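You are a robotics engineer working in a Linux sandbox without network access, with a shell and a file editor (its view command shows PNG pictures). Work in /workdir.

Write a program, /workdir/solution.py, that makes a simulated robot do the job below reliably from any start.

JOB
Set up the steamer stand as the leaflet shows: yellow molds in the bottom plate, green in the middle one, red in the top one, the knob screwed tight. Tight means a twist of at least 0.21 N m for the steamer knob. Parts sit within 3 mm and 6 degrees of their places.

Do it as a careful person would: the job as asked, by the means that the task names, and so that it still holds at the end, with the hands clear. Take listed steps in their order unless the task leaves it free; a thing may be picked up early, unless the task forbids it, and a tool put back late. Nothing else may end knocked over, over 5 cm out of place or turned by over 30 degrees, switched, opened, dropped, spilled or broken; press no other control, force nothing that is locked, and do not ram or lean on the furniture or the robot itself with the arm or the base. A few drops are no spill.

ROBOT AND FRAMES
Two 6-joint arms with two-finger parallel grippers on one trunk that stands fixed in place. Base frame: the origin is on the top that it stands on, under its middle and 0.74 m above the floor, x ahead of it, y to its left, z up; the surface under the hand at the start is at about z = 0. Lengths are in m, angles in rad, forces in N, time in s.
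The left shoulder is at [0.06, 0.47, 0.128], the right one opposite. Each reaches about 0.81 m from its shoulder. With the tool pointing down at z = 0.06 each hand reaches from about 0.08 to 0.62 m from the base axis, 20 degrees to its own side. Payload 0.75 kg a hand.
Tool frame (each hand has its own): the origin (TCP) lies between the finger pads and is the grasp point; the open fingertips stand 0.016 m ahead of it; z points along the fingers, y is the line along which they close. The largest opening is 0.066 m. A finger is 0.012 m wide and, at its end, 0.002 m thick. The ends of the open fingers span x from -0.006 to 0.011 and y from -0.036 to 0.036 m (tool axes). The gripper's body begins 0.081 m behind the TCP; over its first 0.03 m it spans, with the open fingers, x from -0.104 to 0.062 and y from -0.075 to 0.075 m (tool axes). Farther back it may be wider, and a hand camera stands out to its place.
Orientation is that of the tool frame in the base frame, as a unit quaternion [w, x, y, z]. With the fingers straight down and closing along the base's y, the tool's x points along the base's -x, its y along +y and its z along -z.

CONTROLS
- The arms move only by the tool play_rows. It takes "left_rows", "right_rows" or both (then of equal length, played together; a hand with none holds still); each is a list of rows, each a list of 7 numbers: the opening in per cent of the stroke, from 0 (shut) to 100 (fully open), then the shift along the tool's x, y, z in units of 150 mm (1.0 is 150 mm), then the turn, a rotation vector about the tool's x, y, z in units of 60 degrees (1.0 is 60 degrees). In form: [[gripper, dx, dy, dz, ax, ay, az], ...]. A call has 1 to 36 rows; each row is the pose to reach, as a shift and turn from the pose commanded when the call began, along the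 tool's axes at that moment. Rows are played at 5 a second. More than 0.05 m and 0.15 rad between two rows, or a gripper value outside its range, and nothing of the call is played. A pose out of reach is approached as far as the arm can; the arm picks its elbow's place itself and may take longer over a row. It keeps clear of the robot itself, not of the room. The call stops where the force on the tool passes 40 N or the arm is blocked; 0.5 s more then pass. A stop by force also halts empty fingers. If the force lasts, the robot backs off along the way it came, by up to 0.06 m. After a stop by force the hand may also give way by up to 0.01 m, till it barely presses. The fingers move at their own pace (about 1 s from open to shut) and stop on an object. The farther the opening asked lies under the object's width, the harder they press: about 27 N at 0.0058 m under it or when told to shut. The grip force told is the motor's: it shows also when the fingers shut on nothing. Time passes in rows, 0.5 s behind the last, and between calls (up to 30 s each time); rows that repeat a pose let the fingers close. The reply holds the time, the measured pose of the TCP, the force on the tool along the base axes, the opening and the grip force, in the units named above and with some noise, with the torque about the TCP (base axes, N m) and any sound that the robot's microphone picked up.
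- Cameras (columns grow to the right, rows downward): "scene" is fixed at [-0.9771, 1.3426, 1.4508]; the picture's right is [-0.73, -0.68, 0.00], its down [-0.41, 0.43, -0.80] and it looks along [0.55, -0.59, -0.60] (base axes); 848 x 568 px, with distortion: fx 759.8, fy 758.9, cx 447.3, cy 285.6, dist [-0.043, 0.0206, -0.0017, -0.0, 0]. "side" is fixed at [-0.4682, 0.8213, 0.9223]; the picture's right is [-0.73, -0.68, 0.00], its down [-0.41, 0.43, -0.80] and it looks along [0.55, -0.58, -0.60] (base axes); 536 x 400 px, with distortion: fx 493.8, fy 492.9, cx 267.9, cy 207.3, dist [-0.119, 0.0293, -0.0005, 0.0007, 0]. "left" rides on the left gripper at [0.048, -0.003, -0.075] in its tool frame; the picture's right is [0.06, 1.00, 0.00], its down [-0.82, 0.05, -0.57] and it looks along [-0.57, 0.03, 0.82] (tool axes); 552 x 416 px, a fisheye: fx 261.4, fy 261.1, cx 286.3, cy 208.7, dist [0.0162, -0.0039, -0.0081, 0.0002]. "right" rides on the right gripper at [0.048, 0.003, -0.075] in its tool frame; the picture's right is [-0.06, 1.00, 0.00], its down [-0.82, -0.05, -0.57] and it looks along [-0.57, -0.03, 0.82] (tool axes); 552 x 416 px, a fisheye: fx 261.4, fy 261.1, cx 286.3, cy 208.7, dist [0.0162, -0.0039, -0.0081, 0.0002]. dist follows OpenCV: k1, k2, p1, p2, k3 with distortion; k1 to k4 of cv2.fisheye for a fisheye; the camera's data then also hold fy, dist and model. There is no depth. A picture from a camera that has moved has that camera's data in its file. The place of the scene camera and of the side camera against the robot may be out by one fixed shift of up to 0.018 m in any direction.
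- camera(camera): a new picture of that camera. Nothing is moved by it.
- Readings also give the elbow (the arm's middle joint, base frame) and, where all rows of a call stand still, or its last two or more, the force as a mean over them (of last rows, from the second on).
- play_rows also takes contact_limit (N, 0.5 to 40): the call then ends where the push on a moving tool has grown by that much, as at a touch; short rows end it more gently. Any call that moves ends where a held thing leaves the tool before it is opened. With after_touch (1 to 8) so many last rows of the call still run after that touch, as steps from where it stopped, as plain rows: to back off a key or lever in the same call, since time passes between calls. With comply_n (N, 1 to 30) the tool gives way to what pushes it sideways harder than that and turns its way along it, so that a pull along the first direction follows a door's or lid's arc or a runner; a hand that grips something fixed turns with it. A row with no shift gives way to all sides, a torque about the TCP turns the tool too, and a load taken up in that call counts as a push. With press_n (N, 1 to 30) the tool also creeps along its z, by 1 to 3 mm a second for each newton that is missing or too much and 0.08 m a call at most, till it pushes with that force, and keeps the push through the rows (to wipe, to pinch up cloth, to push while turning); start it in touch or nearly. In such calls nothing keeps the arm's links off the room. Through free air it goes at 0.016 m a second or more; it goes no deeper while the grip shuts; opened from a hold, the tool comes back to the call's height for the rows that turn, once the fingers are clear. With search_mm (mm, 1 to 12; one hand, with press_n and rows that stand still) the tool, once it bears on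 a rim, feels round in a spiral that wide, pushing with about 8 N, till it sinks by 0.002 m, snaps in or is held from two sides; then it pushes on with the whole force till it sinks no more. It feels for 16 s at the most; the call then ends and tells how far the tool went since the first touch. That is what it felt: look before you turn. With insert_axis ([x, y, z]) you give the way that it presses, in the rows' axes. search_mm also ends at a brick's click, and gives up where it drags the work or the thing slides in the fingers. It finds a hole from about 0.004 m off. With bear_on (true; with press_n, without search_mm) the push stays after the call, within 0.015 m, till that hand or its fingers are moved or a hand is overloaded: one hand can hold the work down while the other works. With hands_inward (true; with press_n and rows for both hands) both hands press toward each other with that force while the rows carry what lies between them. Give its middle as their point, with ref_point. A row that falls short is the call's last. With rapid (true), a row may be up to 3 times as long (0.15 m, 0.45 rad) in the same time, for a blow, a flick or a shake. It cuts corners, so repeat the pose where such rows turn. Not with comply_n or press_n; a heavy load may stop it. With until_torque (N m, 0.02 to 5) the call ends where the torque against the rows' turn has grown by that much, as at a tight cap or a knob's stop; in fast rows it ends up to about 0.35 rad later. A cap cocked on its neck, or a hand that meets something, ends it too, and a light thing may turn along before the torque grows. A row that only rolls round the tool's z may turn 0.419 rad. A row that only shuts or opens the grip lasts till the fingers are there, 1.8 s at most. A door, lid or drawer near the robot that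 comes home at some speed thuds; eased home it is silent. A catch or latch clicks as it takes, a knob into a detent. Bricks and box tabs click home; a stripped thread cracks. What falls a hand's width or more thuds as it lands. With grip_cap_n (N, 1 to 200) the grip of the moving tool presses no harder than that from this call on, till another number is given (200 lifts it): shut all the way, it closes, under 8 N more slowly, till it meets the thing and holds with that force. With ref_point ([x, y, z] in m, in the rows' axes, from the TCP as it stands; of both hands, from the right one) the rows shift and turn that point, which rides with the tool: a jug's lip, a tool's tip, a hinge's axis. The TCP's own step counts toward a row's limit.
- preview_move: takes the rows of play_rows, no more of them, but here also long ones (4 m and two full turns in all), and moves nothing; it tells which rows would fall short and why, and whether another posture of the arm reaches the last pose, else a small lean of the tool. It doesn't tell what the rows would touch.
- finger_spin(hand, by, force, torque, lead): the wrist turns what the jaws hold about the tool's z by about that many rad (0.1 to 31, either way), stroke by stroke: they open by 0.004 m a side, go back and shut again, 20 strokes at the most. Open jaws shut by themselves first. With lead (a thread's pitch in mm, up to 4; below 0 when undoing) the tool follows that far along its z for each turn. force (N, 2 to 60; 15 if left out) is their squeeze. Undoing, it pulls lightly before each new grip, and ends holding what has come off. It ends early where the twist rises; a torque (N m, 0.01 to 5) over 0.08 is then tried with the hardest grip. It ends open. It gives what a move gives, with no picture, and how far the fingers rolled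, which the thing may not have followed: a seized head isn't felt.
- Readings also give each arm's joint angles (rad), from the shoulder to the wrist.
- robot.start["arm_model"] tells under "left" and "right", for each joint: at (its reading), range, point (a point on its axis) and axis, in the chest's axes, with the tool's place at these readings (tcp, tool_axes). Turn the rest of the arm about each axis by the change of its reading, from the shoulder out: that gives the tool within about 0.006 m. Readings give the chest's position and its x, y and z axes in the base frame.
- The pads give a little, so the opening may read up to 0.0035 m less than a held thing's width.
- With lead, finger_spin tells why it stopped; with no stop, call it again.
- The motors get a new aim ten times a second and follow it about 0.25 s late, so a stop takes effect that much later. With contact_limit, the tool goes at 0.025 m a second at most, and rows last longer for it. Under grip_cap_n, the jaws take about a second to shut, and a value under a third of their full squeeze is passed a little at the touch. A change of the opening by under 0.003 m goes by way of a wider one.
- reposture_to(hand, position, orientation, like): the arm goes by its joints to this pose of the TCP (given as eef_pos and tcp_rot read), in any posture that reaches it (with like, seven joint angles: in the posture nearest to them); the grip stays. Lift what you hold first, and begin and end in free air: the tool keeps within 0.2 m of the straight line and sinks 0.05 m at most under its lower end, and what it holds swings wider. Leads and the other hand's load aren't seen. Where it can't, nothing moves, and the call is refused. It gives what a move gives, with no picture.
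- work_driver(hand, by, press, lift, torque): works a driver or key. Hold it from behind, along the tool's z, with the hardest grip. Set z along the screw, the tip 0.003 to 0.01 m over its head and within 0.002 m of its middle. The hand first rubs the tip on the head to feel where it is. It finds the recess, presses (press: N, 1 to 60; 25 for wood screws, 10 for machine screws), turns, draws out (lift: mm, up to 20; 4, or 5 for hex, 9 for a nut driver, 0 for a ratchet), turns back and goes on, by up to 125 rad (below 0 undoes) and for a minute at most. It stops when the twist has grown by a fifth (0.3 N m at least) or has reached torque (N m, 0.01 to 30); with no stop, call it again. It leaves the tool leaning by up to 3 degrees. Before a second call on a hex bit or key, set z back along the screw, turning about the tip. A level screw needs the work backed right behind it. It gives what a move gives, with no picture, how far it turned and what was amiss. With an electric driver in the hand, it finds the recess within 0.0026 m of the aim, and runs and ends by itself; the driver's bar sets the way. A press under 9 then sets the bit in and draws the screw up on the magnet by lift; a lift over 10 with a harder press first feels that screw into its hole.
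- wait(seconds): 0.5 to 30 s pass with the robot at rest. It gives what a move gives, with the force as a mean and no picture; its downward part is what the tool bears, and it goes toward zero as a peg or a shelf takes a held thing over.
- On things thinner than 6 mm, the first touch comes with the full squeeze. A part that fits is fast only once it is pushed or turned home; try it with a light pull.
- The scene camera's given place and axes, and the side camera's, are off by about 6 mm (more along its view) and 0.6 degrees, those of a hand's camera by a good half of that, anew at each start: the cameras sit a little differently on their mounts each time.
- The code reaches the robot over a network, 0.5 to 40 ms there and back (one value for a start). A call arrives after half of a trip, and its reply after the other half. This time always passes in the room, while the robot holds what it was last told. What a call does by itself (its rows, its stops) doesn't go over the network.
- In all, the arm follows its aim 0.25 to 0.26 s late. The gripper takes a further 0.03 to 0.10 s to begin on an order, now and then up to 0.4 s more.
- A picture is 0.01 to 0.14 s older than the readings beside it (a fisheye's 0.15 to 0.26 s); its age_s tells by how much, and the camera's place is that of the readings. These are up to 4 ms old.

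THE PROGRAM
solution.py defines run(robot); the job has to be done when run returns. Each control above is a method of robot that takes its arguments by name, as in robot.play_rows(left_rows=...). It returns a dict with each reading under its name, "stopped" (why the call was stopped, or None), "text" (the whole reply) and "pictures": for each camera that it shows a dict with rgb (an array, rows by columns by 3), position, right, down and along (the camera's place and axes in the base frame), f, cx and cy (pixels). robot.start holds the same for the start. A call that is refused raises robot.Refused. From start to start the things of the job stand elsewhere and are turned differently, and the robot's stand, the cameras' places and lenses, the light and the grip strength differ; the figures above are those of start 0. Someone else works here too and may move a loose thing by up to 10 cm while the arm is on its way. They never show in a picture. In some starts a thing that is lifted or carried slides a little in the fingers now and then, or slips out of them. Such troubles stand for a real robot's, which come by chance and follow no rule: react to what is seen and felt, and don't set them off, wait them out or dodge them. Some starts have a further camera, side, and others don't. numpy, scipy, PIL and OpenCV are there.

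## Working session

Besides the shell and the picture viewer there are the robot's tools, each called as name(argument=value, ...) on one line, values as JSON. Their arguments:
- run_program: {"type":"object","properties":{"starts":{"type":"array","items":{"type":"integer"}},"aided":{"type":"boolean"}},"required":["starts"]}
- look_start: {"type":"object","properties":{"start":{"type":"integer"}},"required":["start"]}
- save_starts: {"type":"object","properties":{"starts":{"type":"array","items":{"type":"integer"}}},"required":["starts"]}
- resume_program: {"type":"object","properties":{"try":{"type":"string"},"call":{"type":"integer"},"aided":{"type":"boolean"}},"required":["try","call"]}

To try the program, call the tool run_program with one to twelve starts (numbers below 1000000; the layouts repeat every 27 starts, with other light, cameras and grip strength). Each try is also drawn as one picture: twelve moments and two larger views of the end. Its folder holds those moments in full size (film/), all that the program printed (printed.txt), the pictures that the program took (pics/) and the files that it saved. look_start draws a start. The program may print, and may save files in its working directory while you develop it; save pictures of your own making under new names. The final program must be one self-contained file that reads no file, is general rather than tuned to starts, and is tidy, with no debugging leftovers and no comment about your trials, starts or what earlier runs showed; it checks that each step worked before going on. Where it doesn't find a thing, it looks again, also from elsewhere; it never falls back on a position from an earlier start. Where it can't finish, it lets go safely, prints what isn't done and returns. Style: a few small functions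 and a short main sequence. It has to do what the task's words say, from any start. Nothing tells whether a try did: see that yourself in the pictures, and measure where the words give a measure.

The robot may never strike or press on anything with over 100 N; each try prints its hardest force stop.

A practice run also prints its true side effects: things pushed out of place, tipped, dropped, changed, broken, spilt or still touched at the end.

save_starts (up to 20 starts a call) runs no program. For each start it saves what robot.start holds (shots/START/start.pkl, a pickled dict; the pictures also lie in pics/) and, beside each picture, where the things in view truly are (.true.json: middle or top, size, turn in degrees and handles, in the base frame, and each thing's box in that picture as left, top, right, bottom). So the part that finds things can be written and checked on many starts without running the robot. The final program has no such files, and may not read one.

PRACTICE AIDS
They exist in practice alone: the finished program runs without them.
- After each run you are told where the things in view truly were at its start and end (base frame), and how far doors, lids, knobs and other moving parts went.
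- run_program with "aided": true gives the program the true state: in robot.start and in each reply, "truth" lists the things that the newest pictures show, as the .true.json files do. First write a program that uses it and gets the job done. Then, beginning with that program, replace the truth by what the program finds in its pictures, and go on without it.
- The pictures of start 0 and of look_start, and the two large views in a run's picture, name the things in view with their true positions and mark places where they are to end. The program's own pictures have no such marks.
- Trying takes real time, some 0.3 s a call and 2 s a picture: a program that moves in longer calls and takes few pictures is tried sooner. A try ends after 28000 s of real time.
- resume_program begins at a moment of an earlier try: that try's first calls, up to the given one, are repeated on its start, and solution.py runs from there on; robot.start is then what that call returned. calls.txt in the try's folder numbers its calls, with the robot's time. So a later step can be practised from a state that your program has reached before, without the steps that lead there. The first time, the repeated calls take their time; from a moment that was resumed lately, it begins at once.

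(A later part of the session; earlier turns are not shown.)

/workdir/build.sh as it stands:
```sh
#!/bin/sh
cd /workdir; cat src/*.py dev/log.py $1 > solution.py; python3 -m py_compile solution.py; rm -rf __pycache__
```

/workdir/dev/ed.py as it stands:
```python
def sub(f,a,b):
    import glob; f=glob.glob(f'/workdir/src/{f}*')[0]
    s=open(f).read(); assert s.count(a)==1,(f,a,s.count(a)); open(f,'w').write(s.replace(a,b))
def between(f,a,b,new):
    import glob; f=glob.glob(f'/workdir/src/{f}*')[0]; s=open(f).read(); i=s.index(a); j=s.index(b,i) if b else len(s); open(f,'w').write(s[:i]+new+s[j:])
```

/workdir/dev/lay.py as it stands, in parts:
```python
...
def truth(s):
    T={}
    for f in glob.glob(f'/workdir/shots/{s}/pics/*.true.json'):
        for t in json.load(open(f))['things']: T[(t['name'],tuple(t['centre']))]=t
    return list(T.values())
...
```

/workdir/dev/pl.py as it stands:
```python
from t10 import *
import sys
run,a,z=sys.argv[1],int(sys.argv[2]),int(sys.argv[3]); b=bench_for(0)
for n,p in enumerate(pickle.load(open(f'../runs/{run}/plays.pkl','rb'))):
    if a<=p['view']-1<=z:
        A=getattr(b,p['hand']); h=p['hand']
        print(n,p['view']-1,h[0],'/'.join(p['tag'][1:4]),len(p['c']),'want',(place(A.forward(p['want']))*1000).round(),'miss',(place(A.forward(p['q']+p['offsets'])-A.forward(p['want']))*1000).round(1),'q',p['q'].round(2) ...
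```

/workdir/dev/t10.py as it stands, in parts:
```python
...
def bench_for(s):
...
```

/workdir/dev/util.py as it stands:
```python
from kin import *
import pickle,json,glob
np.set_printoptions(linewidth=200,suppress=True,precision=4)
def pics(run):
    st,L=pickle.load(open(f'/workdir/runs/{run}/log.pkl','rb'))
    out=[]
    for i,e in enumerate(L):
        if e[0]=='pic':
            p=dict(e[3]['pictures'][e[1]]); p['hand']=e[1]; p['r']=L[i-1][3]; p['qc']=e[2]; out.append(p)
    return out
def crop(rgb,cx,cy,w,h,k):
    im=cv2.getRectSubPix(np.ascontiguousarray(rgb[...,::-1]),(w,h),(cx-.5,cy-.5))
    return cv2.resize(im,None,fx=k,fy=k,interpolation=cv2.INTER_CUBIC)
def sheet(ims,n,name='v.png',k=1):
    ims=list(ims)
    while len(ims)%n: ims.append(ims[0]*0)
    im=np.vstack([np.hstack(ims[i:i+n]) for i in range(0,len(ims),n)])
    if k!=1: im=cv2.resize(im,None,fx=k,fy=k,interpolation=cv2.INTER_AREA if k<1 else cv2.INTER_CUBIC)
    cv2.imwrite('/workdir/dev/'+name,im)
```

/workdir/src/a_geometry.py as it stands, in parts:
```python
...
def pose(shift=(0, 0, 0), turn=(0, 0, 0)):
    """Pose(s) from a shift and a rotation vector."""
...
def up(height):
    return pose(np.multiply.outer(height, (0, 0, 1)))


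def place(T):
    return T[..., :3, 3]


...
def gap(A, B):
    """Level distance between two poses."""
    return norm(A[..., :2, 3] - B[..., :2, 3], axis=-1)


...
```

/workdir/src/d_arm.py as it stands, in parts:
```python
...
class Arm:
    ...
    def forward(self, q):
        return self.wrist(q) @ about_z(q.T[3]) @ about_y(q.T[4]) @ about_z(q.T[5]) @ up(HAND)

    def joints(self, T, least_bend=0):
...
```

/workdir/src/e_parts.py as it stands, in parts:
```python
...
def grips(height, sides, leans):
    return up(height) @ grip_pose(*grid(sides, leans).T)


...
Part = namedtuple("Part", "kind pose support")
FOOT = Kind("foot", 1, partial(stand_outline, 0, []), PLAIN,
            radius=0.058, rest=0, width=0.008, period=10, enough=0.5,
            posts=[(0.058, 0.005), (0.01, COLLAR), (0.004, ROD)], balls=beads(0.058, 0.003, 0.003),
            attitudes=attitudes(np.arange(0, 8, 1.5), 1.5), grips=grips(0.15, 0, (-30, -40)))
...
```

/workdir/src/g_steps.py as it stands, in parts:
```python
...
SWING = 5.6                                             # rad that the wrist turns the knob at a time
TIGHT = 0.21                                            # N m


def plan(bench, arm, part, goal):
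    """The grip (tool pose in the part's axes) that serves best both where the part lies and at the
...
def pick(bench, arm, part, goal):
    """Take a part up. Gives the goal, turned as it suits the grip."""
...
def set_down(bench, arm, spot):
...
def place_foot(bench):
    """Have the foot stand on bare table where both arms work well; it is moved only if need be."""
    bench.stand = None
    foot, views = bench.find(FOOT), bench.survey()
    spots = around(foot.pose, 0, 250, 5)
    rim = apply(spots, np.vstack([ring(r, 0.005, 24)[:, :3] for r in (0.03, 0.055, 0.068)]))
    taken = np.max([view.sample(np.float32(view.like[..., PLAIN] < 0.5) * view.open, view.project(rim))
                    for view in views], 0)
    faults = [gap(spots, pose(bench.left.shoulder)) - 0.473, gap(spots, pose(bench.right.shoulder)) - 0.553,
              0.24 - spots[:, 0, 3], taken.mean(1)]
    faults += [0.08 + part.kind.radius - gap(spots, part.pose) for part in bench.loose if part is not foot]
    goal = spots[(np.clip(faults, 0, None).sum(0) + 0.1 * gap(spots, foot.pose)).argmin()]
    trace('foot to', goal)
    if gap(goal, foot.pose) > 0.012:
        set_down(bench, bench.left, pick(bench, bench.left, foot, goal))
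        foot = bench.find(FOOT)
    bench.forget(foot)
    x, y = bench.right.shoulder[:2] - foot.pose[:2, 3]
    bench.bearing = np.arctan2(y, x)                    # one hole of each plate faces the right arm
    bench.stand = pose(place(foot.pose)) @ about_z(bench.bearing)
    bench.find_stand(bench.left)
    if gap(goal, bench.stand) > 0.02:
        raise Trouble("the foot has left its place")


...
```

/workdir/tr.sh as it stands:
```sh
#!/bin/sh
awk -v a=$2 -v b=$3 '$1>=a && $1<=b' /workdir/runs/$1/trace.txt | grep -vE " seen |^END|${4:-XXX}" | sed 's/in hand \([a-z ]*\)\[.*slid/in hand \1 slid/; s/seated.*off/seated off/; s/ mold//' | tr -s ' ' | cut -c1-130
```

```bash
cd /workdir/dev; cat > t60.py <<'E'
from t10 import *
import sys
b=bench_for(12)
run=sys.argv[1]
P=pickle.load(open(f'../runs/{run}/plays.pkl','rb'))
for n in map(int,sys.argv[2:]):
    p=P[n]; print(run,n,p['reply']['t']-P[n-1]['reply']['t'], p['q0'].round(2),p['q'].round(2)); print(np.c_[p['c'].round(2),(place(b.left.forward(p['c']))*1000).round()])
E
python3 t60.py 031_start93 43 45 47; python3 pl.py 031_start93 36 36; sed -n 1,30p ../runs/031_start93/printed.txt | cut -c1-400
```

```text
031_start93 43 3.700000000000017 [-0.98  0.7   0.75 -0.03  1.22  0.02] [-1.04  0.7   0.78  0.03  1.25 -0.11]
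[[ -0.99   0.69   0.69  -0.03   1.24   0.01 402.   -60.   207.  ]
 [ -1.     0.69   0.68  -0.02   1.26   0.   397.   -60.   206.  ]
 [ -1.01   0.7    0.64  -0.01   1.29  -0.01 391.   -63.   215.  ]
 [ -1.02   0.7    0.61  -0.01   1.32  -0.02 386.   -65.   221.  ]
 [ -1.03   0.7    0.59   0.01   1.33  -0.06 386.   -66.   227.  ]
 [ -1.03   0.67   0.64   0.02   1.3   -0.08 383.   -63.   234.  ]
 [ -1.04   0.64   0.67   0.03   1.28  -0.1  380.   -62.   236.  ]
 [ -1.04   0.62   0.71   0.03   1.27  -0.11 376.   -60.   237.  ]
 [ -1.05   0.59   0.76   0.03   1.25  -0.11 372.   -58.   239.  ]
 [ -1.05   0.56   0.8    0.04   1.23  -0.12 367.   -55.   240.  ]
 [ -1.06   0.53   0.85   0.04   1.21  -0.13 361.   -52.   241.  ]
 [ -1.07   0.5    0.91   0.04   1.19  -0.13 355.   -48.   243.  ]
 [ -1.07   0.46   0.96   0.04   1.16  -0.14 347.   -44.   243.  ]
 [ -1.08   0.42   1.03   0.05   1.14  -0.14 340.   -38.   244.  ]
 [ -1.09   0.38   1.09   0.05   1.11  -0.15 331.   -32.   244.  ]
 [ -1.1    0.34   1.17   0.05   1.09  -0.16 321.   -25.   243.  ]
 [ -1.11   0.29   1.25   0.06   1.06  -0.16 311.   -16.   242.  ]
 [ -1.12   0.23   1.33   0.06   1.02  -0.17 299.    -6.   239.  ]
 [ -1.14   0.17   1.42   0.06   0.99  -0.17 287.     6.   236.  ]
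 [ -1.15   0.11   1.52   0.07   0.95  -0.18 274.    20.   232.  ]
 [ -1.16   0.06   1.61   0.07   0.92  -0.19 262.    33.   226.  ]
 [ -1.17   0.02   1.69   0.07   0.87  -0.19 253.    44.   217.  ]
 [ -1.16   0.05   1.74   0.08   0.81  -0.2  255.    43.   189.  ]
 [ -1.16   0.05   1.74   0.08   0.81  -0.2  255.    43.   189.  ]]
031_start93 45 5.299999999999983 [-1.04  0.72  0.68  0.03  1.34 -0.1 ] [-1.02  0.79  0.62 -0.02  1.33 -0.02]
[[ -1.04   0.71   0.64   0.03   1.35  -0.1  378.   -60.   201.  ]
 [ -1.04   0.72   0.62   0.02   1.37  -0.09 378.   -61.   202.  ]
 [ -1.04   0.73   0.59   0.02   1.39  -0.09 378.   -60.   207.  ]
 [ -1.04   0.74   0.56   0.02   1.41  -0.09 378.   -60.   212.  ]
 [ -1.04   0.74   0.53   0.02   1.43  -0.09 378.   -60.   215.  ]
 [ -1.04   0.75   0.5    0.02   1.45  -0.09 378.   -60.   219.  ]
 [ -1.04   0.76   0.48   0.02   1.47  -0.09 377.   -60.   221.  ]
 [ -1.04   0.77   0.46   0.02   1.48  -0.09 377.   -59.   224.  ]
 [ -1.03   0.75   0.48   0.01   1.43  -0.05 380.   -64.   233.  ]
 [ -1.03   0.74   0.5   -0.     1.4   -0.04 381.   -67.   233.  ]
 [ -1.03   0.72   0.53  -0.     1.37  -0.03 382.   -67.   233.  ]
 [ -1.03   0.71   0.56  -0.01   1.35  -0.03 383.   -67.   233.  ]
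 [ -1.02   0.7    0.58  -0.01   1.33  -0.02 384.   -67.   232.  ]
 [ -1.02   0.68   0.62  -0.01   1.3   -0.02 385.   -66.   231.  ]
 [ -1.02   0.67   0.65  -0.02   1.28  -0.01 386.   -65.   230.  ]
 [ -1.01   0.66   0.69  -0.02   1.25   0.   391.   -63.   223.  ]
 [ -0.99   0.66   0.73  -0.03   1.21   0.02 398.   -60.   214.  ]
 [ -0.98   0.66   0.77  -0.04   1.17   0.04 407.   -56.   202.  ]
 [ -0.98   0.66   0.77  -0.04   1.17   0.04 407.   -56.   202.  ]]
031_start93 47 3.8000000000000114 [-1.02  0.83  0.5  -0.01  1.44 -0.03] [-1.03  0.84  0.49 -0.01  1.58 -0.03]
[[ -1.02   0.8    0.46  -0.01   1.45  -0.03 383.   -66.   203.  ]
 [ -1.02   0.79   0.46  -0.01   1.47  -0.03 382.   -63.   208.  ]
 [ -1.02   0.77   0.45  -0.01   1.5   -0.03 377.   -56.   224.  ]
 [ -1.02   0.73   0.46  -0.01   1.53  -0.03 372.   -48.   238.  ]
 [ -1.02   0.7    0.46  -0.01   1.57  -0.03 367.   -39.   255.  ]
 [ -1.02   0.67   0.46  -0.01   1.6   -0.03 361.   -30.   272.  ]
 [ -1.05   0.66   0.46  -0.     1.57  -0.05 354.   -39.   282.  ]
 [ -1.08   0.67   0.46   0.01   1.5   -0.07 348.   -59.   278.  ]
 [ -1.06   0.69   0.46   0.01   1.46  -0.06 358.   -65.   272.  ]
 [ -1.04   0.72   0.46  -0.     1.43  -0.04 371.   -68.   258.  ]
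 [ -1.03   0.74   0.48  -0.01   1.4   -0.02 384.   -69.   239.  ]
 [ -1.02   0.72   0.5   -0.02   1.37  -0.01 388.   -67.   244.  ]
 [ -1.01   0.72   0.53  -0.02   1.35  -0.01 389.   -66.   241.  ]
 [ -1.01   0.71   0.56  -0.02   1.34  -0.01 391.   -65.   237.  ]
 [ -1.01   0.7    0.58  -0.02   1.32  -0.   392.   -65.   234.  ]
 [ -1.     0.69   0.61  -0.02   1.3    0.   394.   -64.   230.  ]
 [ -1.     0.68   0.65  -0.03   1.27   0.01 396.   -62.   224.  ]
 [ -0.99   0.67   0.68  -0.03   1.24   0.02 399.   -61.   219.  ]
 [ -0.99   0.66   0.73  -0.03   1.21   0.02 403.   -59.   211.  ]
 [ -0.98   0.66   0.77  -0.04   1.17   0.04 407.   -56.   202.  ]
 [ -0.98   0.66   0.77  -0.04   1.17   0.04 407.   -56.   202.  ]]
69 36 l follow/travel/go 3 want [411. -59. 182.] miss [-1.9 -0.1  3.1] q [-0.99  0.53  1.09 -0.06  0.81  0.05] F [1.3, -0.6, 3.5] 0.0258  
70 36 l follow/move/settle 6 want [411. -59. 157.] miss [-2.7  0.1  3.7] q [-0.99  0.54  1.16 -0.07  0.74  0.06] F [-0.6, -1.7, 3.2] 0.0258  
71 36 l follow/move/settle 3 want [411. -59. 157.] miss [-1.9  0.4 -0.1] q [-0.98  0.55  1.16 -0.07  0.73  0.07] F [-5.4, 7.9, -1.4] 0.0258  
72 36 l follow/move/settle 3 want [411. -59. 157.] miss [ 0.1 -0.3  3.2] q [-0.98  0.55  1.15 -0.07  0.74  0.06] F [-4.0, 5.0, 0.2] 0.0258  
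73 36 l follow/move/settle 3 want [411. -59. 157.] miss [-0.6 -0.  -0.2] q [-0.98  0.55  1.16 -0.07  0.72  0.06] F [-0.2, -0.9, 2.0] 0.0258  
74 36 l grasp/pick/place_foot 2 want [411. -59. 157.] miss [ 0.2 -0.1 -0.2] q [-0.98  0.55  1.16 -0.07  0.72  0.06] F [-1.6, 0.7, 2.2] 0.0076  
75 36 l follow/move/pick 6 want [411. -59. 187.] miss [ -1.9   3.4 -14.5] q [-0.98  0.55  1.09 -0.06  0.83  0.05] F [-4.3, 6.4, -10.4] 0.0076  
76 36 l follow/travel/go 18 want [262.  46. 180.] miss [  1.    1.8 -10.8] q [-0.93  0.1   1.79 -0.66  0.86  1.11] F [0.3, -1.2, -3.1] 0.0076  
77 36 l follow/move/sink 3 want [262.  46. 172.] miss [ 1.   2.9 -8. ] q [-0.93  0.1   1.81 -0.67  0.84  1.13] F [2.6, -3.2, -4.1] 0.0076  
78 36 l follow/move/sink 4 want [262.  46. 168.] miss [ 1.6  0.9 -2.8] q [-0.94  0.1   1.81 -0.68  0.83  1.14] F [-0.1, 0.4, -5.5] 0.0076  
79 36 l follow/move/sink 3 want [262.  46. 164.] miss [ 1.7  1.3 -4.7] q [-0.94  0.11  1.82 -0.68  0.82  1.14] F [-0.5, 0.5, 1.2] 0.0076  
80 36 l follow/move/sink 3 want [262.  46. 160.] miss [ 1.7  0.9 -1. ] q [-0.93  0.11  1.83 -0.7   0.81  1.17] F [3.0, -2.5, 3.3] 0.0076  
81 36 l follow/move/sink 3 want [262.  46. 156.] miss [1.7 0.6 3. ] q [-0.93  0.11  1.83 -0.71  0.81  1.18] F [-1.0, 4.3, 5.7] 0.0076  
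82 36 l let_go/set_down/place_foot 2 want [262.  46. 156.] miss [1.9 0.6 3. ] q [-0.93  0.11  1.83 -0.71  0.81  1.18] F [0.5, -0.7, 0.4] 0.0196  
83 36 l follow/move/let_go 7 want [264.  47. 194.] miss [ 1.  -0.2 -2.2] q [-0.93  0.08  1.75 -0.65  0.9   1.08] F [-0.6, -0.4, -5.0] 0.0196  
84 36 l follow/travel/go 21 want [210.  73. 244.] miss [ 2.5 -0.6 -4. ] q [-1.17  0.34  1.07 -0.1   1.86 -0.71] F [4.3, -9.3, 2.6] 0.066  
Trouble: the left arm stopped: stopped in row 10 (left hand): the force on the tool passed its limit at 40 N (the readings are from after the stop); the commanded pose is now the measured one
Trouble: the left arm stopped: stopped in row 16 (left hand): the force on the tool passed its limit at 40 N (the readings are from after the stop); the commanded pose is now the measured one
Trouble: the left arm stopped: stopped in row 8 (left hand): the force on the tool passed its limit at 40 N (the readings are from after the stop); the commanded pose is now the measured one
Trouble: the left arm stopped: stopped in row 6 (left hand): the force on the tool passed its limit at 40 N (the readings are from after the stop); the commanded pose is now the measured one
```

```bash
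cd /workdir/dev; cat t42.py; cat t10.py | head -40; grep -h "plan foot" ../runs/02[78]*/trace.txt ../runs/031*/trace.txt | awk '{print $4,$5,$6}' | sort | uniq -c
```

```text
from t10 import *
# circle and foot plan for shifted feet
def follow(self,q): self.q=q; self.angles=q[-1]
Arm.follow=follow; Arm.look=lambda self:None
for F in [(.407,-.057),(.44,-.08),(.47,-.03),(.38,-.11),(.12,-.05),(.12,.12),(.2,-.12),(.45,.12),(.11,.03)]:
    b=bench_for(12); b.loose=[]
    foot=Part(FOOT,pose((*F[:2],0)),1); b.loose.append(foot); o=[]
    for a in b.arms:
        try: o.append(len(list(b.circle(a,foot.pose,7))))
        except Trouble as e: o.append(str(e))
    b.use(b.left)
    g,goal,ok=plan(b,b.left,foot,pose((.26,.04,0)))
    try:
        b.peer(b.left,foot.pose@g); b.left.grip=b.gape(foot); b.go(b.left,up(.025)@foot.pose@g)
    except Trouble as e: o.append(str(e))
    print(F,o,ok,flush=True)
from lib import *
import lib
from lay import truth
class Rb: preview_move=lambda s,**k:dict(text='every row is in reach' if len(*k.values())<37 else 1/0)
def bench_for(s):
    r=Rb(); r.start=pickle.load(open(f'../shots/{s}/start.pkl','rb')); b=Bench(r); T=truth(s)
    for a in b.arms: a.angles=a.joints(pose((.21,.32*np.sign(a.shoulder[1]),.235))@grip_pose(180,0))
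    M=np.mean([t['centre'] for t in T if 'batter' in t['name']],0)
    for t in T:
        c=np.array(t['centre'])
        if 'batter' in t['name']: b.loose.append(Part(MOLDS[0],pose(c,(0,np.sign(c[0]-M[0])*t['tilt']*DEG,0)),1))
        if t['name']=='steamer plate': b.loose.append(Part(PLATE,pose((*c[:2],.013),(0,0,t['yaw']*DEG)),1))
        if t['name']=='steamer knob': b.loose.append(Part(CAP,pose((*c[:2],.038),(0,0,t['yaw']*DEG)),1))
    return b
if __name__=='__main__':
  lib.trace=lambda *a:print(a[2:],end=' ') if 0 else O.append(a[2:])
  for s,S in ((5,(.24,.05)),(9,(.21,.03)),(10,(.25,.04)),(14,(.237,.032)),(11,(.19,.06)),(7,(.19,.015))):
    b=bench_for(s); b.stand=pose((*S,0),(0,0,np.arctan2(-.47-S[1],.06-S[0]))); b.fitted=[Part(FOOT,np.eye(4),1),Part(PLATE,up(deck(1)),1)]
    t0=time.time(); n=0
    for p in b.loose:
        O=[]
        if p.kind is MOLDS[0]:
            n+=1
            if tilt(p.pose)<.1 and n not in(2,5): continue
        for g in ([b.stand@up(deck(1))@h for h in HOLES] if p.kind is MOLDS[0] else [b.stand@up(.19)]):
            try: plan(b,b.left if p.kind is PLATE else b.right,p,g)
            except Trouble: pass
        print(s,p.kind.name[-5:],place(p.pose)[:2],round(tilt(p.pose)/DEG),[(int(-70+5*o[0] if p.kind is MOLDS[0] else o[0]),float(o[1]),float(o[2])) for o in O])
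      1 0 0.88 0.98
      1 0 0.89 0.98
      1 0 0.9 0.98
      1 0 0.94 0.87
      1 0 0.94 0.98
      1 0 0.96 0.98
      1 0 0.97 0.79
      1 0 0.97 0.97
      1 0 0.98 0.83
      1 0 0.98 0.85
      2 0 0.98 0.87
      1 0 0.98 0.96
      3 0 0.98 0.97
      6 0 0.98 0.98
     18 0 0.99 0.98
      3 1 0.98 0.94
```

```bash
cd /workdir; ./tr.sh 031_start198 20 60; echo; ./tr.sh 031_start166 20 42; echo; ./tr.sh 031_start194 15 40
```

```text
21 foot to [257.3 40.1 0. ] t[0. 0.] h-0.0
21 plan foot 0 0.99 0.98
23 again foot [319. -7.2 1.5] t[ 0.6 -0.7] h0.0 0.55
24 stand 0 [254.4 42.3 1.5] t[ 0.1 -0. ] h-111.1 [] 0.62
24 plan plate 0 0.9 0.99
26 again plate [284.2 249.8 13.3] t[0.4 0.2] h-55.6 0.57
27 in hand plate slid [ 0.1 -1.6 0.8] t[ 0.2 -0.1] h-0.3 [0.83, 0.83, 0.83, 0.82, 0.25, 0.14] 0.0171
28 in hand plate slid [-0.1 0.4 0. ] t[ 0.2 -0.1] h-0.1 [0.84, 0.84, 0.84, 0.83, 0.23, 0.13] 0.0171
29 in hand plate slid [-0. 0. -0.] t[ 0. -0.2] h-0.1 [0.72, 0.75, 0.75, 0.75, 0.26, 0.1] 0.0171
30 in hand plate slid [ 0. -0. -0.] t[-0.1 0.1] h0.2 [0.76, 0.76, 0.76, 0.76, 0.22, 0.14] 0.0171
30 stand 0 [256.9 42.5 -0. ] t[-0. -0.1] h-111.1 [] 0.67
30 peck [0 0 0] True [ 0.2 -0.6 -8.9] [1.3, -2.1, 2.4]
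30 down [ 1.4 -0.5 1.6] [-0.3, -1.0, 1.9]
31 stand 1 [254.7 41.9 -0.5] t[ 0. -0.] h-111.2 [] 0.62
31 line 0.1099
32 stand 1 [253.3 43.8 -0.7] t[ 0.1 -0. ] h-111.4 [] 0.71
32 shares [0. 0. 0.]
32 plan yellow 1 0.69 0.89
34 again yellow [ 439.6 -220.7 15.1] t[26.6 11.2] h0.1 0.42
35 in hand yellow slid [ 4.4 4.7 -3.8] t[ 0.8 -2.8] h0.1 [0.34, 0.55, 0.56, 0.06, 0.22, 0.22] 0.0417
36 in hand yellow slid [ 3. 2.5 -3.8] t[0. 0.] h-0.0 [0.39, 0.44, 0.38, 0.43, 0.27, 0.3] 0.0408
36 stand 1 [253.2 43.5 -2.1] t[ 0. -0.1] h-111.9 [] 0.86
36 down [-0.4 0.1 4.8]
38 stand 1 [253.2 43.2 -1.6] t[ 0.3 -0.1] h-112.3 [] 0.56
38 seated off [1.4 1.8 6.9] t[-21.7 -17.2] h-131.3 0.7
38 TROUBLE the yellow does not sit in its hole
43 stand 1 [254.5 43.3 -0.9] t[-0.1 0.1] h-112.0 [] 0.64
43 shares [0. 0. 0.69]
43 plan yellow 0 0.63 0.74
45 again yellow [226.3 75.1 33.8] t[26.7 -5.7] h0.1 0.38
46 in hand yellow slid [ 1. -1.1 1. ] t[-19.7 -15.8] h1.3 [0.21, 0.27, 0.27, 0.46, 0.2, 0.46] 0.0438
46 TROUBLE the right hand has no room
51 stand 1 [254.1 43.2 -0.9] t[-0. 0.1] h-112.1 [] 0.7
51 shares [0. 0. 0.]
51 plan yellow 2 0.91 0.89
53 again yellow [ 438.7 -226.9 20. ] t[26.5 3. ] h4.3 0.61
54 in hand yellow slid [ 2.6 1. -1.4] t[-1.4 0.1] h0.0 [0.42, 0.46, 0.47, 0.45, 0.34, 0.35] 0.0429
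55 in hand yellow slid [ 0.4 0.3 -0.1] t[-0. -0.4] h0.1 [0.58, 0.59, 0.59, 0.58, 0.28, 0.32] 0.0429
55 stand 1 [254. 43.5 -2.1] t[0.1 0.1] h-112.4 [] 0.85
55 down [-1.3 0.6 4.3]
57 stand 1 [253.4 43.6 -1.7] t[0.3 0. ] h-112.2 [] 0.58
57 seated off [ 0.6 -0.6 -3.4] t[0.1 0.2] h-127.8 0.48
57 plan yellow 1 0.94 0.9
59 again yellow [ 193.8 -143.6 19.5] t[-35.2 1.5] h0.4 0.77
60 in hand yellow slid [-1.1 -0.4 -1.6] t[1.5 1. ] h0.0 [0.6, 0.61, 0.64, 0.34, 0.32, 0.18] 0.0426

20 foot to [243.9 48.1 0. ] t[0. 0.] h-0.0
20 plan foot 0 0.98 0.97
22 again foot [178.9 82.1 -0.9] t[-1. 3.8] h0.5 0.52
22 plan foot 0 0.94 0.98
24 again foot [177.7 84.1 2.8] t[0.6 0.3] h-1.3 0.51
24 plan foot 0 0.97 0.97
26 again foot [178. 83.1 1.6] t[-0.3 2. ] h-1.2 0.53
27 stand 0 [293. -20. 3.1] t[0.1 0.2] h-109.6 [] 0.58
27 TROUBLE the foot has left its place
37 foot to [262.7 43.4 0. ] t[0. 0.] h-0.0
37 plan foot 0 0.99 0.98
39 again foot [294.3 -23.7 3. ] t[-1.4 2.8] h0.0 0.5
40 stand 0 [267.1 40.6 2.7] t[0.1 0.2] h-111.5 [] 0.58
40 plan plate 0 0.9 0.99
42 again plate [218.9 254.8 11.3] t[-0.3 0.4] h-57.8 0.55

16 offsets [-1.8 0.5 -0.5 3.2 0.3 1.6 0.7 0.3 -0.1 -1.5 0.5 -5.4] [0.2969 0.0823] [7, 7] [0.43 1.17 2.68]
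20 foot to [261.9 42.3 0. ] t[0. 0.] h-0.0
20 plan foot 0 0.98 0.98
22 again foot [297.8 80.4 -0.7] t[0.1 0.4] h0.3 0.6
23 stand 0 [268.1 130.7 0.9] t[ 0. -0.1] h-111.5 [] 0.66
23 TROUBLE the foot has left its place
32 foot to [244.9 50.4 0. ] t[0. 0.] h-0.0
32 plan foot 0 0.98 0.98
34 again foot [270.4 128.6 -1.4] t[-0. 0.1] h-0.5 0.62
35 stand 0 [243.6 52.7 0.5] t[-0. -0.] h-109.6 [] 0.51
35 plan plate 0 0.91 0.99
37 again plate [272.9 296.2 11.6] t[0.9 0.4] h-61.0 0.37
38 in hand plate slid [1. 0.6 1.9] t[-0.5 -0.6] h0.6 [0.81, 0.83, 0.83, 0.83, 0.16, 0.12] 0.0171
39 in hand plate slid [-0.2 0.4 -0. ] t[ 0.2 -0.1] h-0.0 [0.78, 0.78, 0.78, 0.78, 0.17, 0.14] 0.0171
40 in hand plate slid [ 0. 0.1 -0. ] t[0. 0.] h-0.1 [0.8, 0.8, 0.8, 0.8, 0.19, 0.12] 0.0171
```

```bash
cd /workdir/dev; cat > t61.py <<'E'
from t10 import *
import lib
from lay import truth
out=[]
lib.trace=lambda *a: out.append(a[2:])
Fs=[tuple([t for t in truth(s) if t['name']=='steamer foot'][0]['centre'][:2]) for s in range(27)]+[(.44,-.08),(.47,-.03),(.38,-.11),(.12,-.05),(.12,.12),(.2,-.12),(.45,.12),(.11,.03)]
for F in Fs:
    b=bench_for(12); b.loose=[]
    goal=pose((.26,.045,0)); o=[]
    for leans in ((-30,-40),(-40,-50)):
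        K=FOOT._replace(grips=grips(0.15,0,leans))
        foot=Part(K,pose((*F[:2],0)),1); b.loose=[foot]
        for a in b.arms:
            out.clear()
            g,gl,ok=plan(b,a,foot,goal)
            o.append((a.name[0],leans[out[0][0]],float(out[0][1]),float(out[0][2]),round(float(a.joints(up(.03)@foot.pose@g)[2]),2)))
    print(np.round(F,3),[round(float(gap(foot.pose,pose(a.shoulder))),2) for a in b.arms],*o)
E
python3 t61.py
```

```text
[0.223 0.068] [0.43, 0.56] ('l', -30, 0.98, 0.95, 1.86) ('r', -30, 0.99, 0.99, 1.29) ('l', -40, 0.93, 0.93, 1.89) ('r', -40, 0.95, 0.95, 1.41)
[0.206 0.064] [0.43, 0.55] ('l', -30, 0.98, 0.96, 1.87) ('r', -30, 0.99, 0.99, 1.34) ('l', -40, 0.93, 0.94, 1.88) ('r', -40, 0.95, 0.95, 1.46)
[0.241 0.049] [0.46, 0.55] ('l', -30, 0.98, 0.9, 1.77) ('r', -30, 0.99, 0.92, 1.36) ('l', -40, 0.94, 0.89, 1.8) ('r', -40, 0.95, 0.92, 1.45)
[ 0.262 -0.001] [0.51, 0.51] ('l', -30, 0.99, 0.98, 1.54) ('r', -30, 0.99, 0.95, 1.55) ('l', -40, 0.94, 0.94, 1.6) ('r', -40, 0.94, 0.93, 1.61)
[0.176 0.076] [0.41, 0.56] ('l', -30, 0.98, 0.98, 1.94) ('r', -30, 0.99, 0.99, 1.31) ('l', -40, 0.93, 0.94, 1.98) ('r', -40, 0.95, 0.95, 1.39)
[0.303 0.082] [0.46, 0.6] ('l', -30, 0.98, 0.98, 1.77) ('r', -30, 0.99, 0.99, 1.03) ('l', -40, 0.94, 0.94, 1.8) ('r', -40, 0.96, 0.95, 1.28)
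[0.245 0.051] [0.46, 0.55] ('l', -30, 0.98, 0.86, 1.77) ('r', -30, 0.99, 0.9, 1.34) ('l', -40, 0.94, 0.89, 1.81) ('r', -40, 0.95, 0.9, 1.44)
[ 0.197 -0.049] [0.54, 0.44] ('l', -30, 0.99, 0.98, 1.42) ('r', -30, 0.98, 0.99, 1.83) ('l', -40, 0.94, 0.94, 1.48) ('r', -40, 0.93, 0.95, 1.85)
[0.391 0.038] [0.54, 0.61] ('l', -30, 0.99, 0.98, 1.39) ('r', -30, 0.98, 0.99, 1.0) ('l', -40, 0.95, 0.94, 1.46) ('r', -40, 0.97, 0.95, 1.27)
[ 0.319 -0.005] [0.54, 0.53] ('l', -30, 0.99, 0.98, 1.4) ('r', -30, 0.99, 0.99, 1.45) ('l', -40, 0.94, 0.94, 1.48) ('r', -40, 0.94, 0.95, 1.53)
[ 0.349 -0.003] [0.55, 0.55] ('l', -30, 0.99, 0.98, 1.33) ('r', -30, 0.99, 0.99, 1.36) ('l', -40, 0.95, 0.94, 1.44) ('r', -40, 0.95, 0.95, 1.44)
[0.149 0.068] [0.41, 0.55] ('l', -30, 0.98, 0.98, 1.94) ('r', -30, 0.99, 0.99, 1.38) ('l', -40, 0.93, 0.94, 1.97) ('r', -40, 0.95, 0.95, 1.48)
[ 0.407 -0.057] [0.63, 0.54] ('l', -30, 0.89, 0.98, 0.78) ('r', -30, 0.99, 0.99, 1.41) ('l', -40, 0.98, 0.94, 1.11) ('r', -40, 0.94, 0.95, 1.5)
[0.388 0.033] [0.55, 0.6] ('l', -30, 0.99, 0.98, 1.37) ('r', -30, 0.99, 0.99, 1.05) ('l', -40, 0.95, 0.94, 1.44) ('r', -40, 0.96, 0.95, 1.3)
[0.237 0.032] [0.47, 0.53] ('l', -30, 0.98, 0.96, 1.71) ('r', -30, 0.99, 0.84, 1.45) ('l', -40, 0.94, 0.94, 1.74) ('r', -40, 0.94, 0.9, 1.53)
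[0.158 0.048] [0.43, 0.53] ('l', -30, 0.98, 0.98, 1.86) ('r', -30, 0.99, 0.99, 1.47) ('l', -40, 0.93, 0.94, 1.89) ('r', -40, 0.94, 0.95, 1.56)
[ 0.358 -0.009] [0.56, 0.55] ('l', -30, 0.99, 0.98, 1.28) ('r', -30, 0.99, 0.99, 1.36) ('l', -40, 0.95, 0.94, 1.39) ('r', -40, 0.95, 0.95, 1.43)
[0.319 0.012] [0.53, 0.55] ('l', -30, 0.99, 0.98, 1.48) ('r', -30, 0.99, 0.99, 1.37) ('l', -40, 0.94, 0.94, 1.56) ('r', -40, 0.95, 0.95, 1.45)
[0.27  0.029] [0.49, 0.54] ('l', -30, 0.98, 0.98, 1.65) ('r', -30, 0.99, 0.81, 1.4) ('l', -40, 0.94, 0.94, 1.69) ('r', -40, 0.94, 0.87, 1.47)
[0.381 0.074] [0.51, 0.63] ('l', -30, 0.99, 0.98, 1.55) ('r', -30, 0.89, 0.99, 0.78) ('l', -40, 0.94, 0.94, 1.63) ('r', -40, 0.98, 0.95, 1.11)
[0.204 0.01 ] [0.48, 0.5] ('l', -30, 0.98, 0.98, 1.67) ('r', -30, 0.99, 0.97, 1.59) ('l', -40, 0.94, 0.94, 1.7) ('r', -40, 0.94, 0.95, 1.63)
[0.252 0.047] [0.46, 0.55] ('l', -30, 0.98, 0.91, 1.74) ('r', -30, 0.99, 0.86, 1.35) ('l', -40, 0.94, 0.88, 1.79) ('r', -40, 0.95, 0.81, 1.45)
[0.344 0.046] [0.51, 0.59] ('l', -30, 0.99, 0.98, 1.55) ('r', -30, 0.99, 0.99, 1.13) ('l', -40, 0.94, 0.94, 1.61) ('r', -40, 0.95, 0.95, 1.36)
[ 0.357 -0.031] [0.58, 0.53] ('l', -30, 0.99, 0.98, 1.17) ('r', -30, 0.99, 0.99, 1.46) ('l', -40, 0.95, 0.94, 1.34) ('r', -40, 0.94, 0.95, 1.52)
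[0.193 0.055] [0.44, 0.54] ('l', -30, 0.98, 0.98, 1.85) ('r', -30, 0.99, 0.99, 1.4) ('l', -40, 0.93, 0.94, 1.88) ('r', -40, 0.94, 0.95, 1.46)
[0.153 0.06 ] [0.42, 0.54] ('l', -30, 0.98, 0.98, 1.91) ('r', -30, 0.99, 0.99, 1.42) ('l', -40, 0.93, 0.94, 1.94) ('r', -40, 0.94, 0.95, 1.51)
[0.285 0.004] [0.52, 0.52] ('l', -30, 0.99, 0.98, 1.52) ('r', -30, 0.99, 0.97, 1.48) ('l', -40, 0.94, 0.94, 1.57) ('r', -40, 0.94, 0.95, 1.54)
[ 0.44 -0.08] [0.67, 0.54] ('l', -40, 0.9, 0.94, 0.8) ('r', -30, 0.99, 0.99, 1.38) ('l', -40, 0.9, 0.94, 0.8) ('r', -40, 0.94, 0.95, 1.45)
[ 0.47 -0.03] [0.65, 0.6] ('l', -40, 0.99, 0.94, 1.0) ('r', -30, 0.99, 0.99, 1.04) ('l', -40, 0.99, 0.94, 1.0) ('r', -40, 0.96, 0.95, 1.29)
[ 0.38 -0.11] [0.66, 0.48] ('l', -40, 0.95, 0.94, 0.86) ('r', -30, 0.99, 0.99, 1.68) ('l', -40, 0.95, 0.94, 0.86) ('r', -40, 0.94, 0.95, 1.7)
[ 0.12 -0.05] [0.52, 0.42] ('l', -30, 0.96, 0.98, 1.43) ('r', -30, 0.98, 0.99, 1.9) ('l', -40, 0.94, 0.94, 1.53) ('r', -40, 0.93, 0.95, 1.92)
[0.12 0.12] [0.36, 0.59] ('l', -30, 0.98, 0.98, 2.12) ('r', -30, 0.99, 0.99, 1.1) ('l', -40, 0.93, 0.94, 2.13) ('r', -40, 0.95, 0.95, 1.31)
[ 0.2  -0.12] [0.61, 0.38] ('l', -30, 0.98, 0.98, 1.0) ('r', -30, 0.98, 0.99, 2.05) ('l', -40, 0.96, 0.94, 1.26) ('r', -40, 0.93, 0.95, 2.08)
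[0.45 0.12] [0.52, 0.71] ('l', -30, 0.99, 0.98, 1.49) ('r', -30, -0.8, 0.99, 0.2) ('l', -40, 0.94, 0.94, 1.56) ('r', -50, 0.88, 0.93, 0.77)
[0.11 0.03] [0.44, 0.5] ('l', -30, 0.98, 0.98, 1.83) ('r', -30, 0.96, 0.99, 1.53) ('l', -40, 0.93, 0.94, 1.86) ('r', -40, 0.94, 0.95, 1.63)
```

```bash
cd /workdir/dev; python3 - <<'E'
from ed import *
sub('g_',"""        set_down(bench, bench.left, pick(bench, bench.left, foot, goal))
""","""        arm = min(bench.arms, key=lambda arm: max(EASY_REACH, gap(foot.pose, pose(arm.shoulder))))
        set_down(bench, arm, pick(bench, arm, foot, goal))
""")
sub('g_',"""TIGHT = 0.21                                            # N m
""","""TIGHT = 0.21                                            # N m
EASY_REACH = 0.59                                       # from a shoulder, with the elbow still well bent
""")
E
cd ..; ./build.sh; cp -r src old/src_032; python3 -c "
print([ (s,s%27) for s in (309,336,324,325,326,327,328,329,330,331,332,333)])"
```

```text
[(309, 12), (336, 12), (324, 0), (325, 1), (326, 2), (327, 3), (328, 4), (329, 5), (330, 6), (331, 7), (332, 8), (333, 9)]
```

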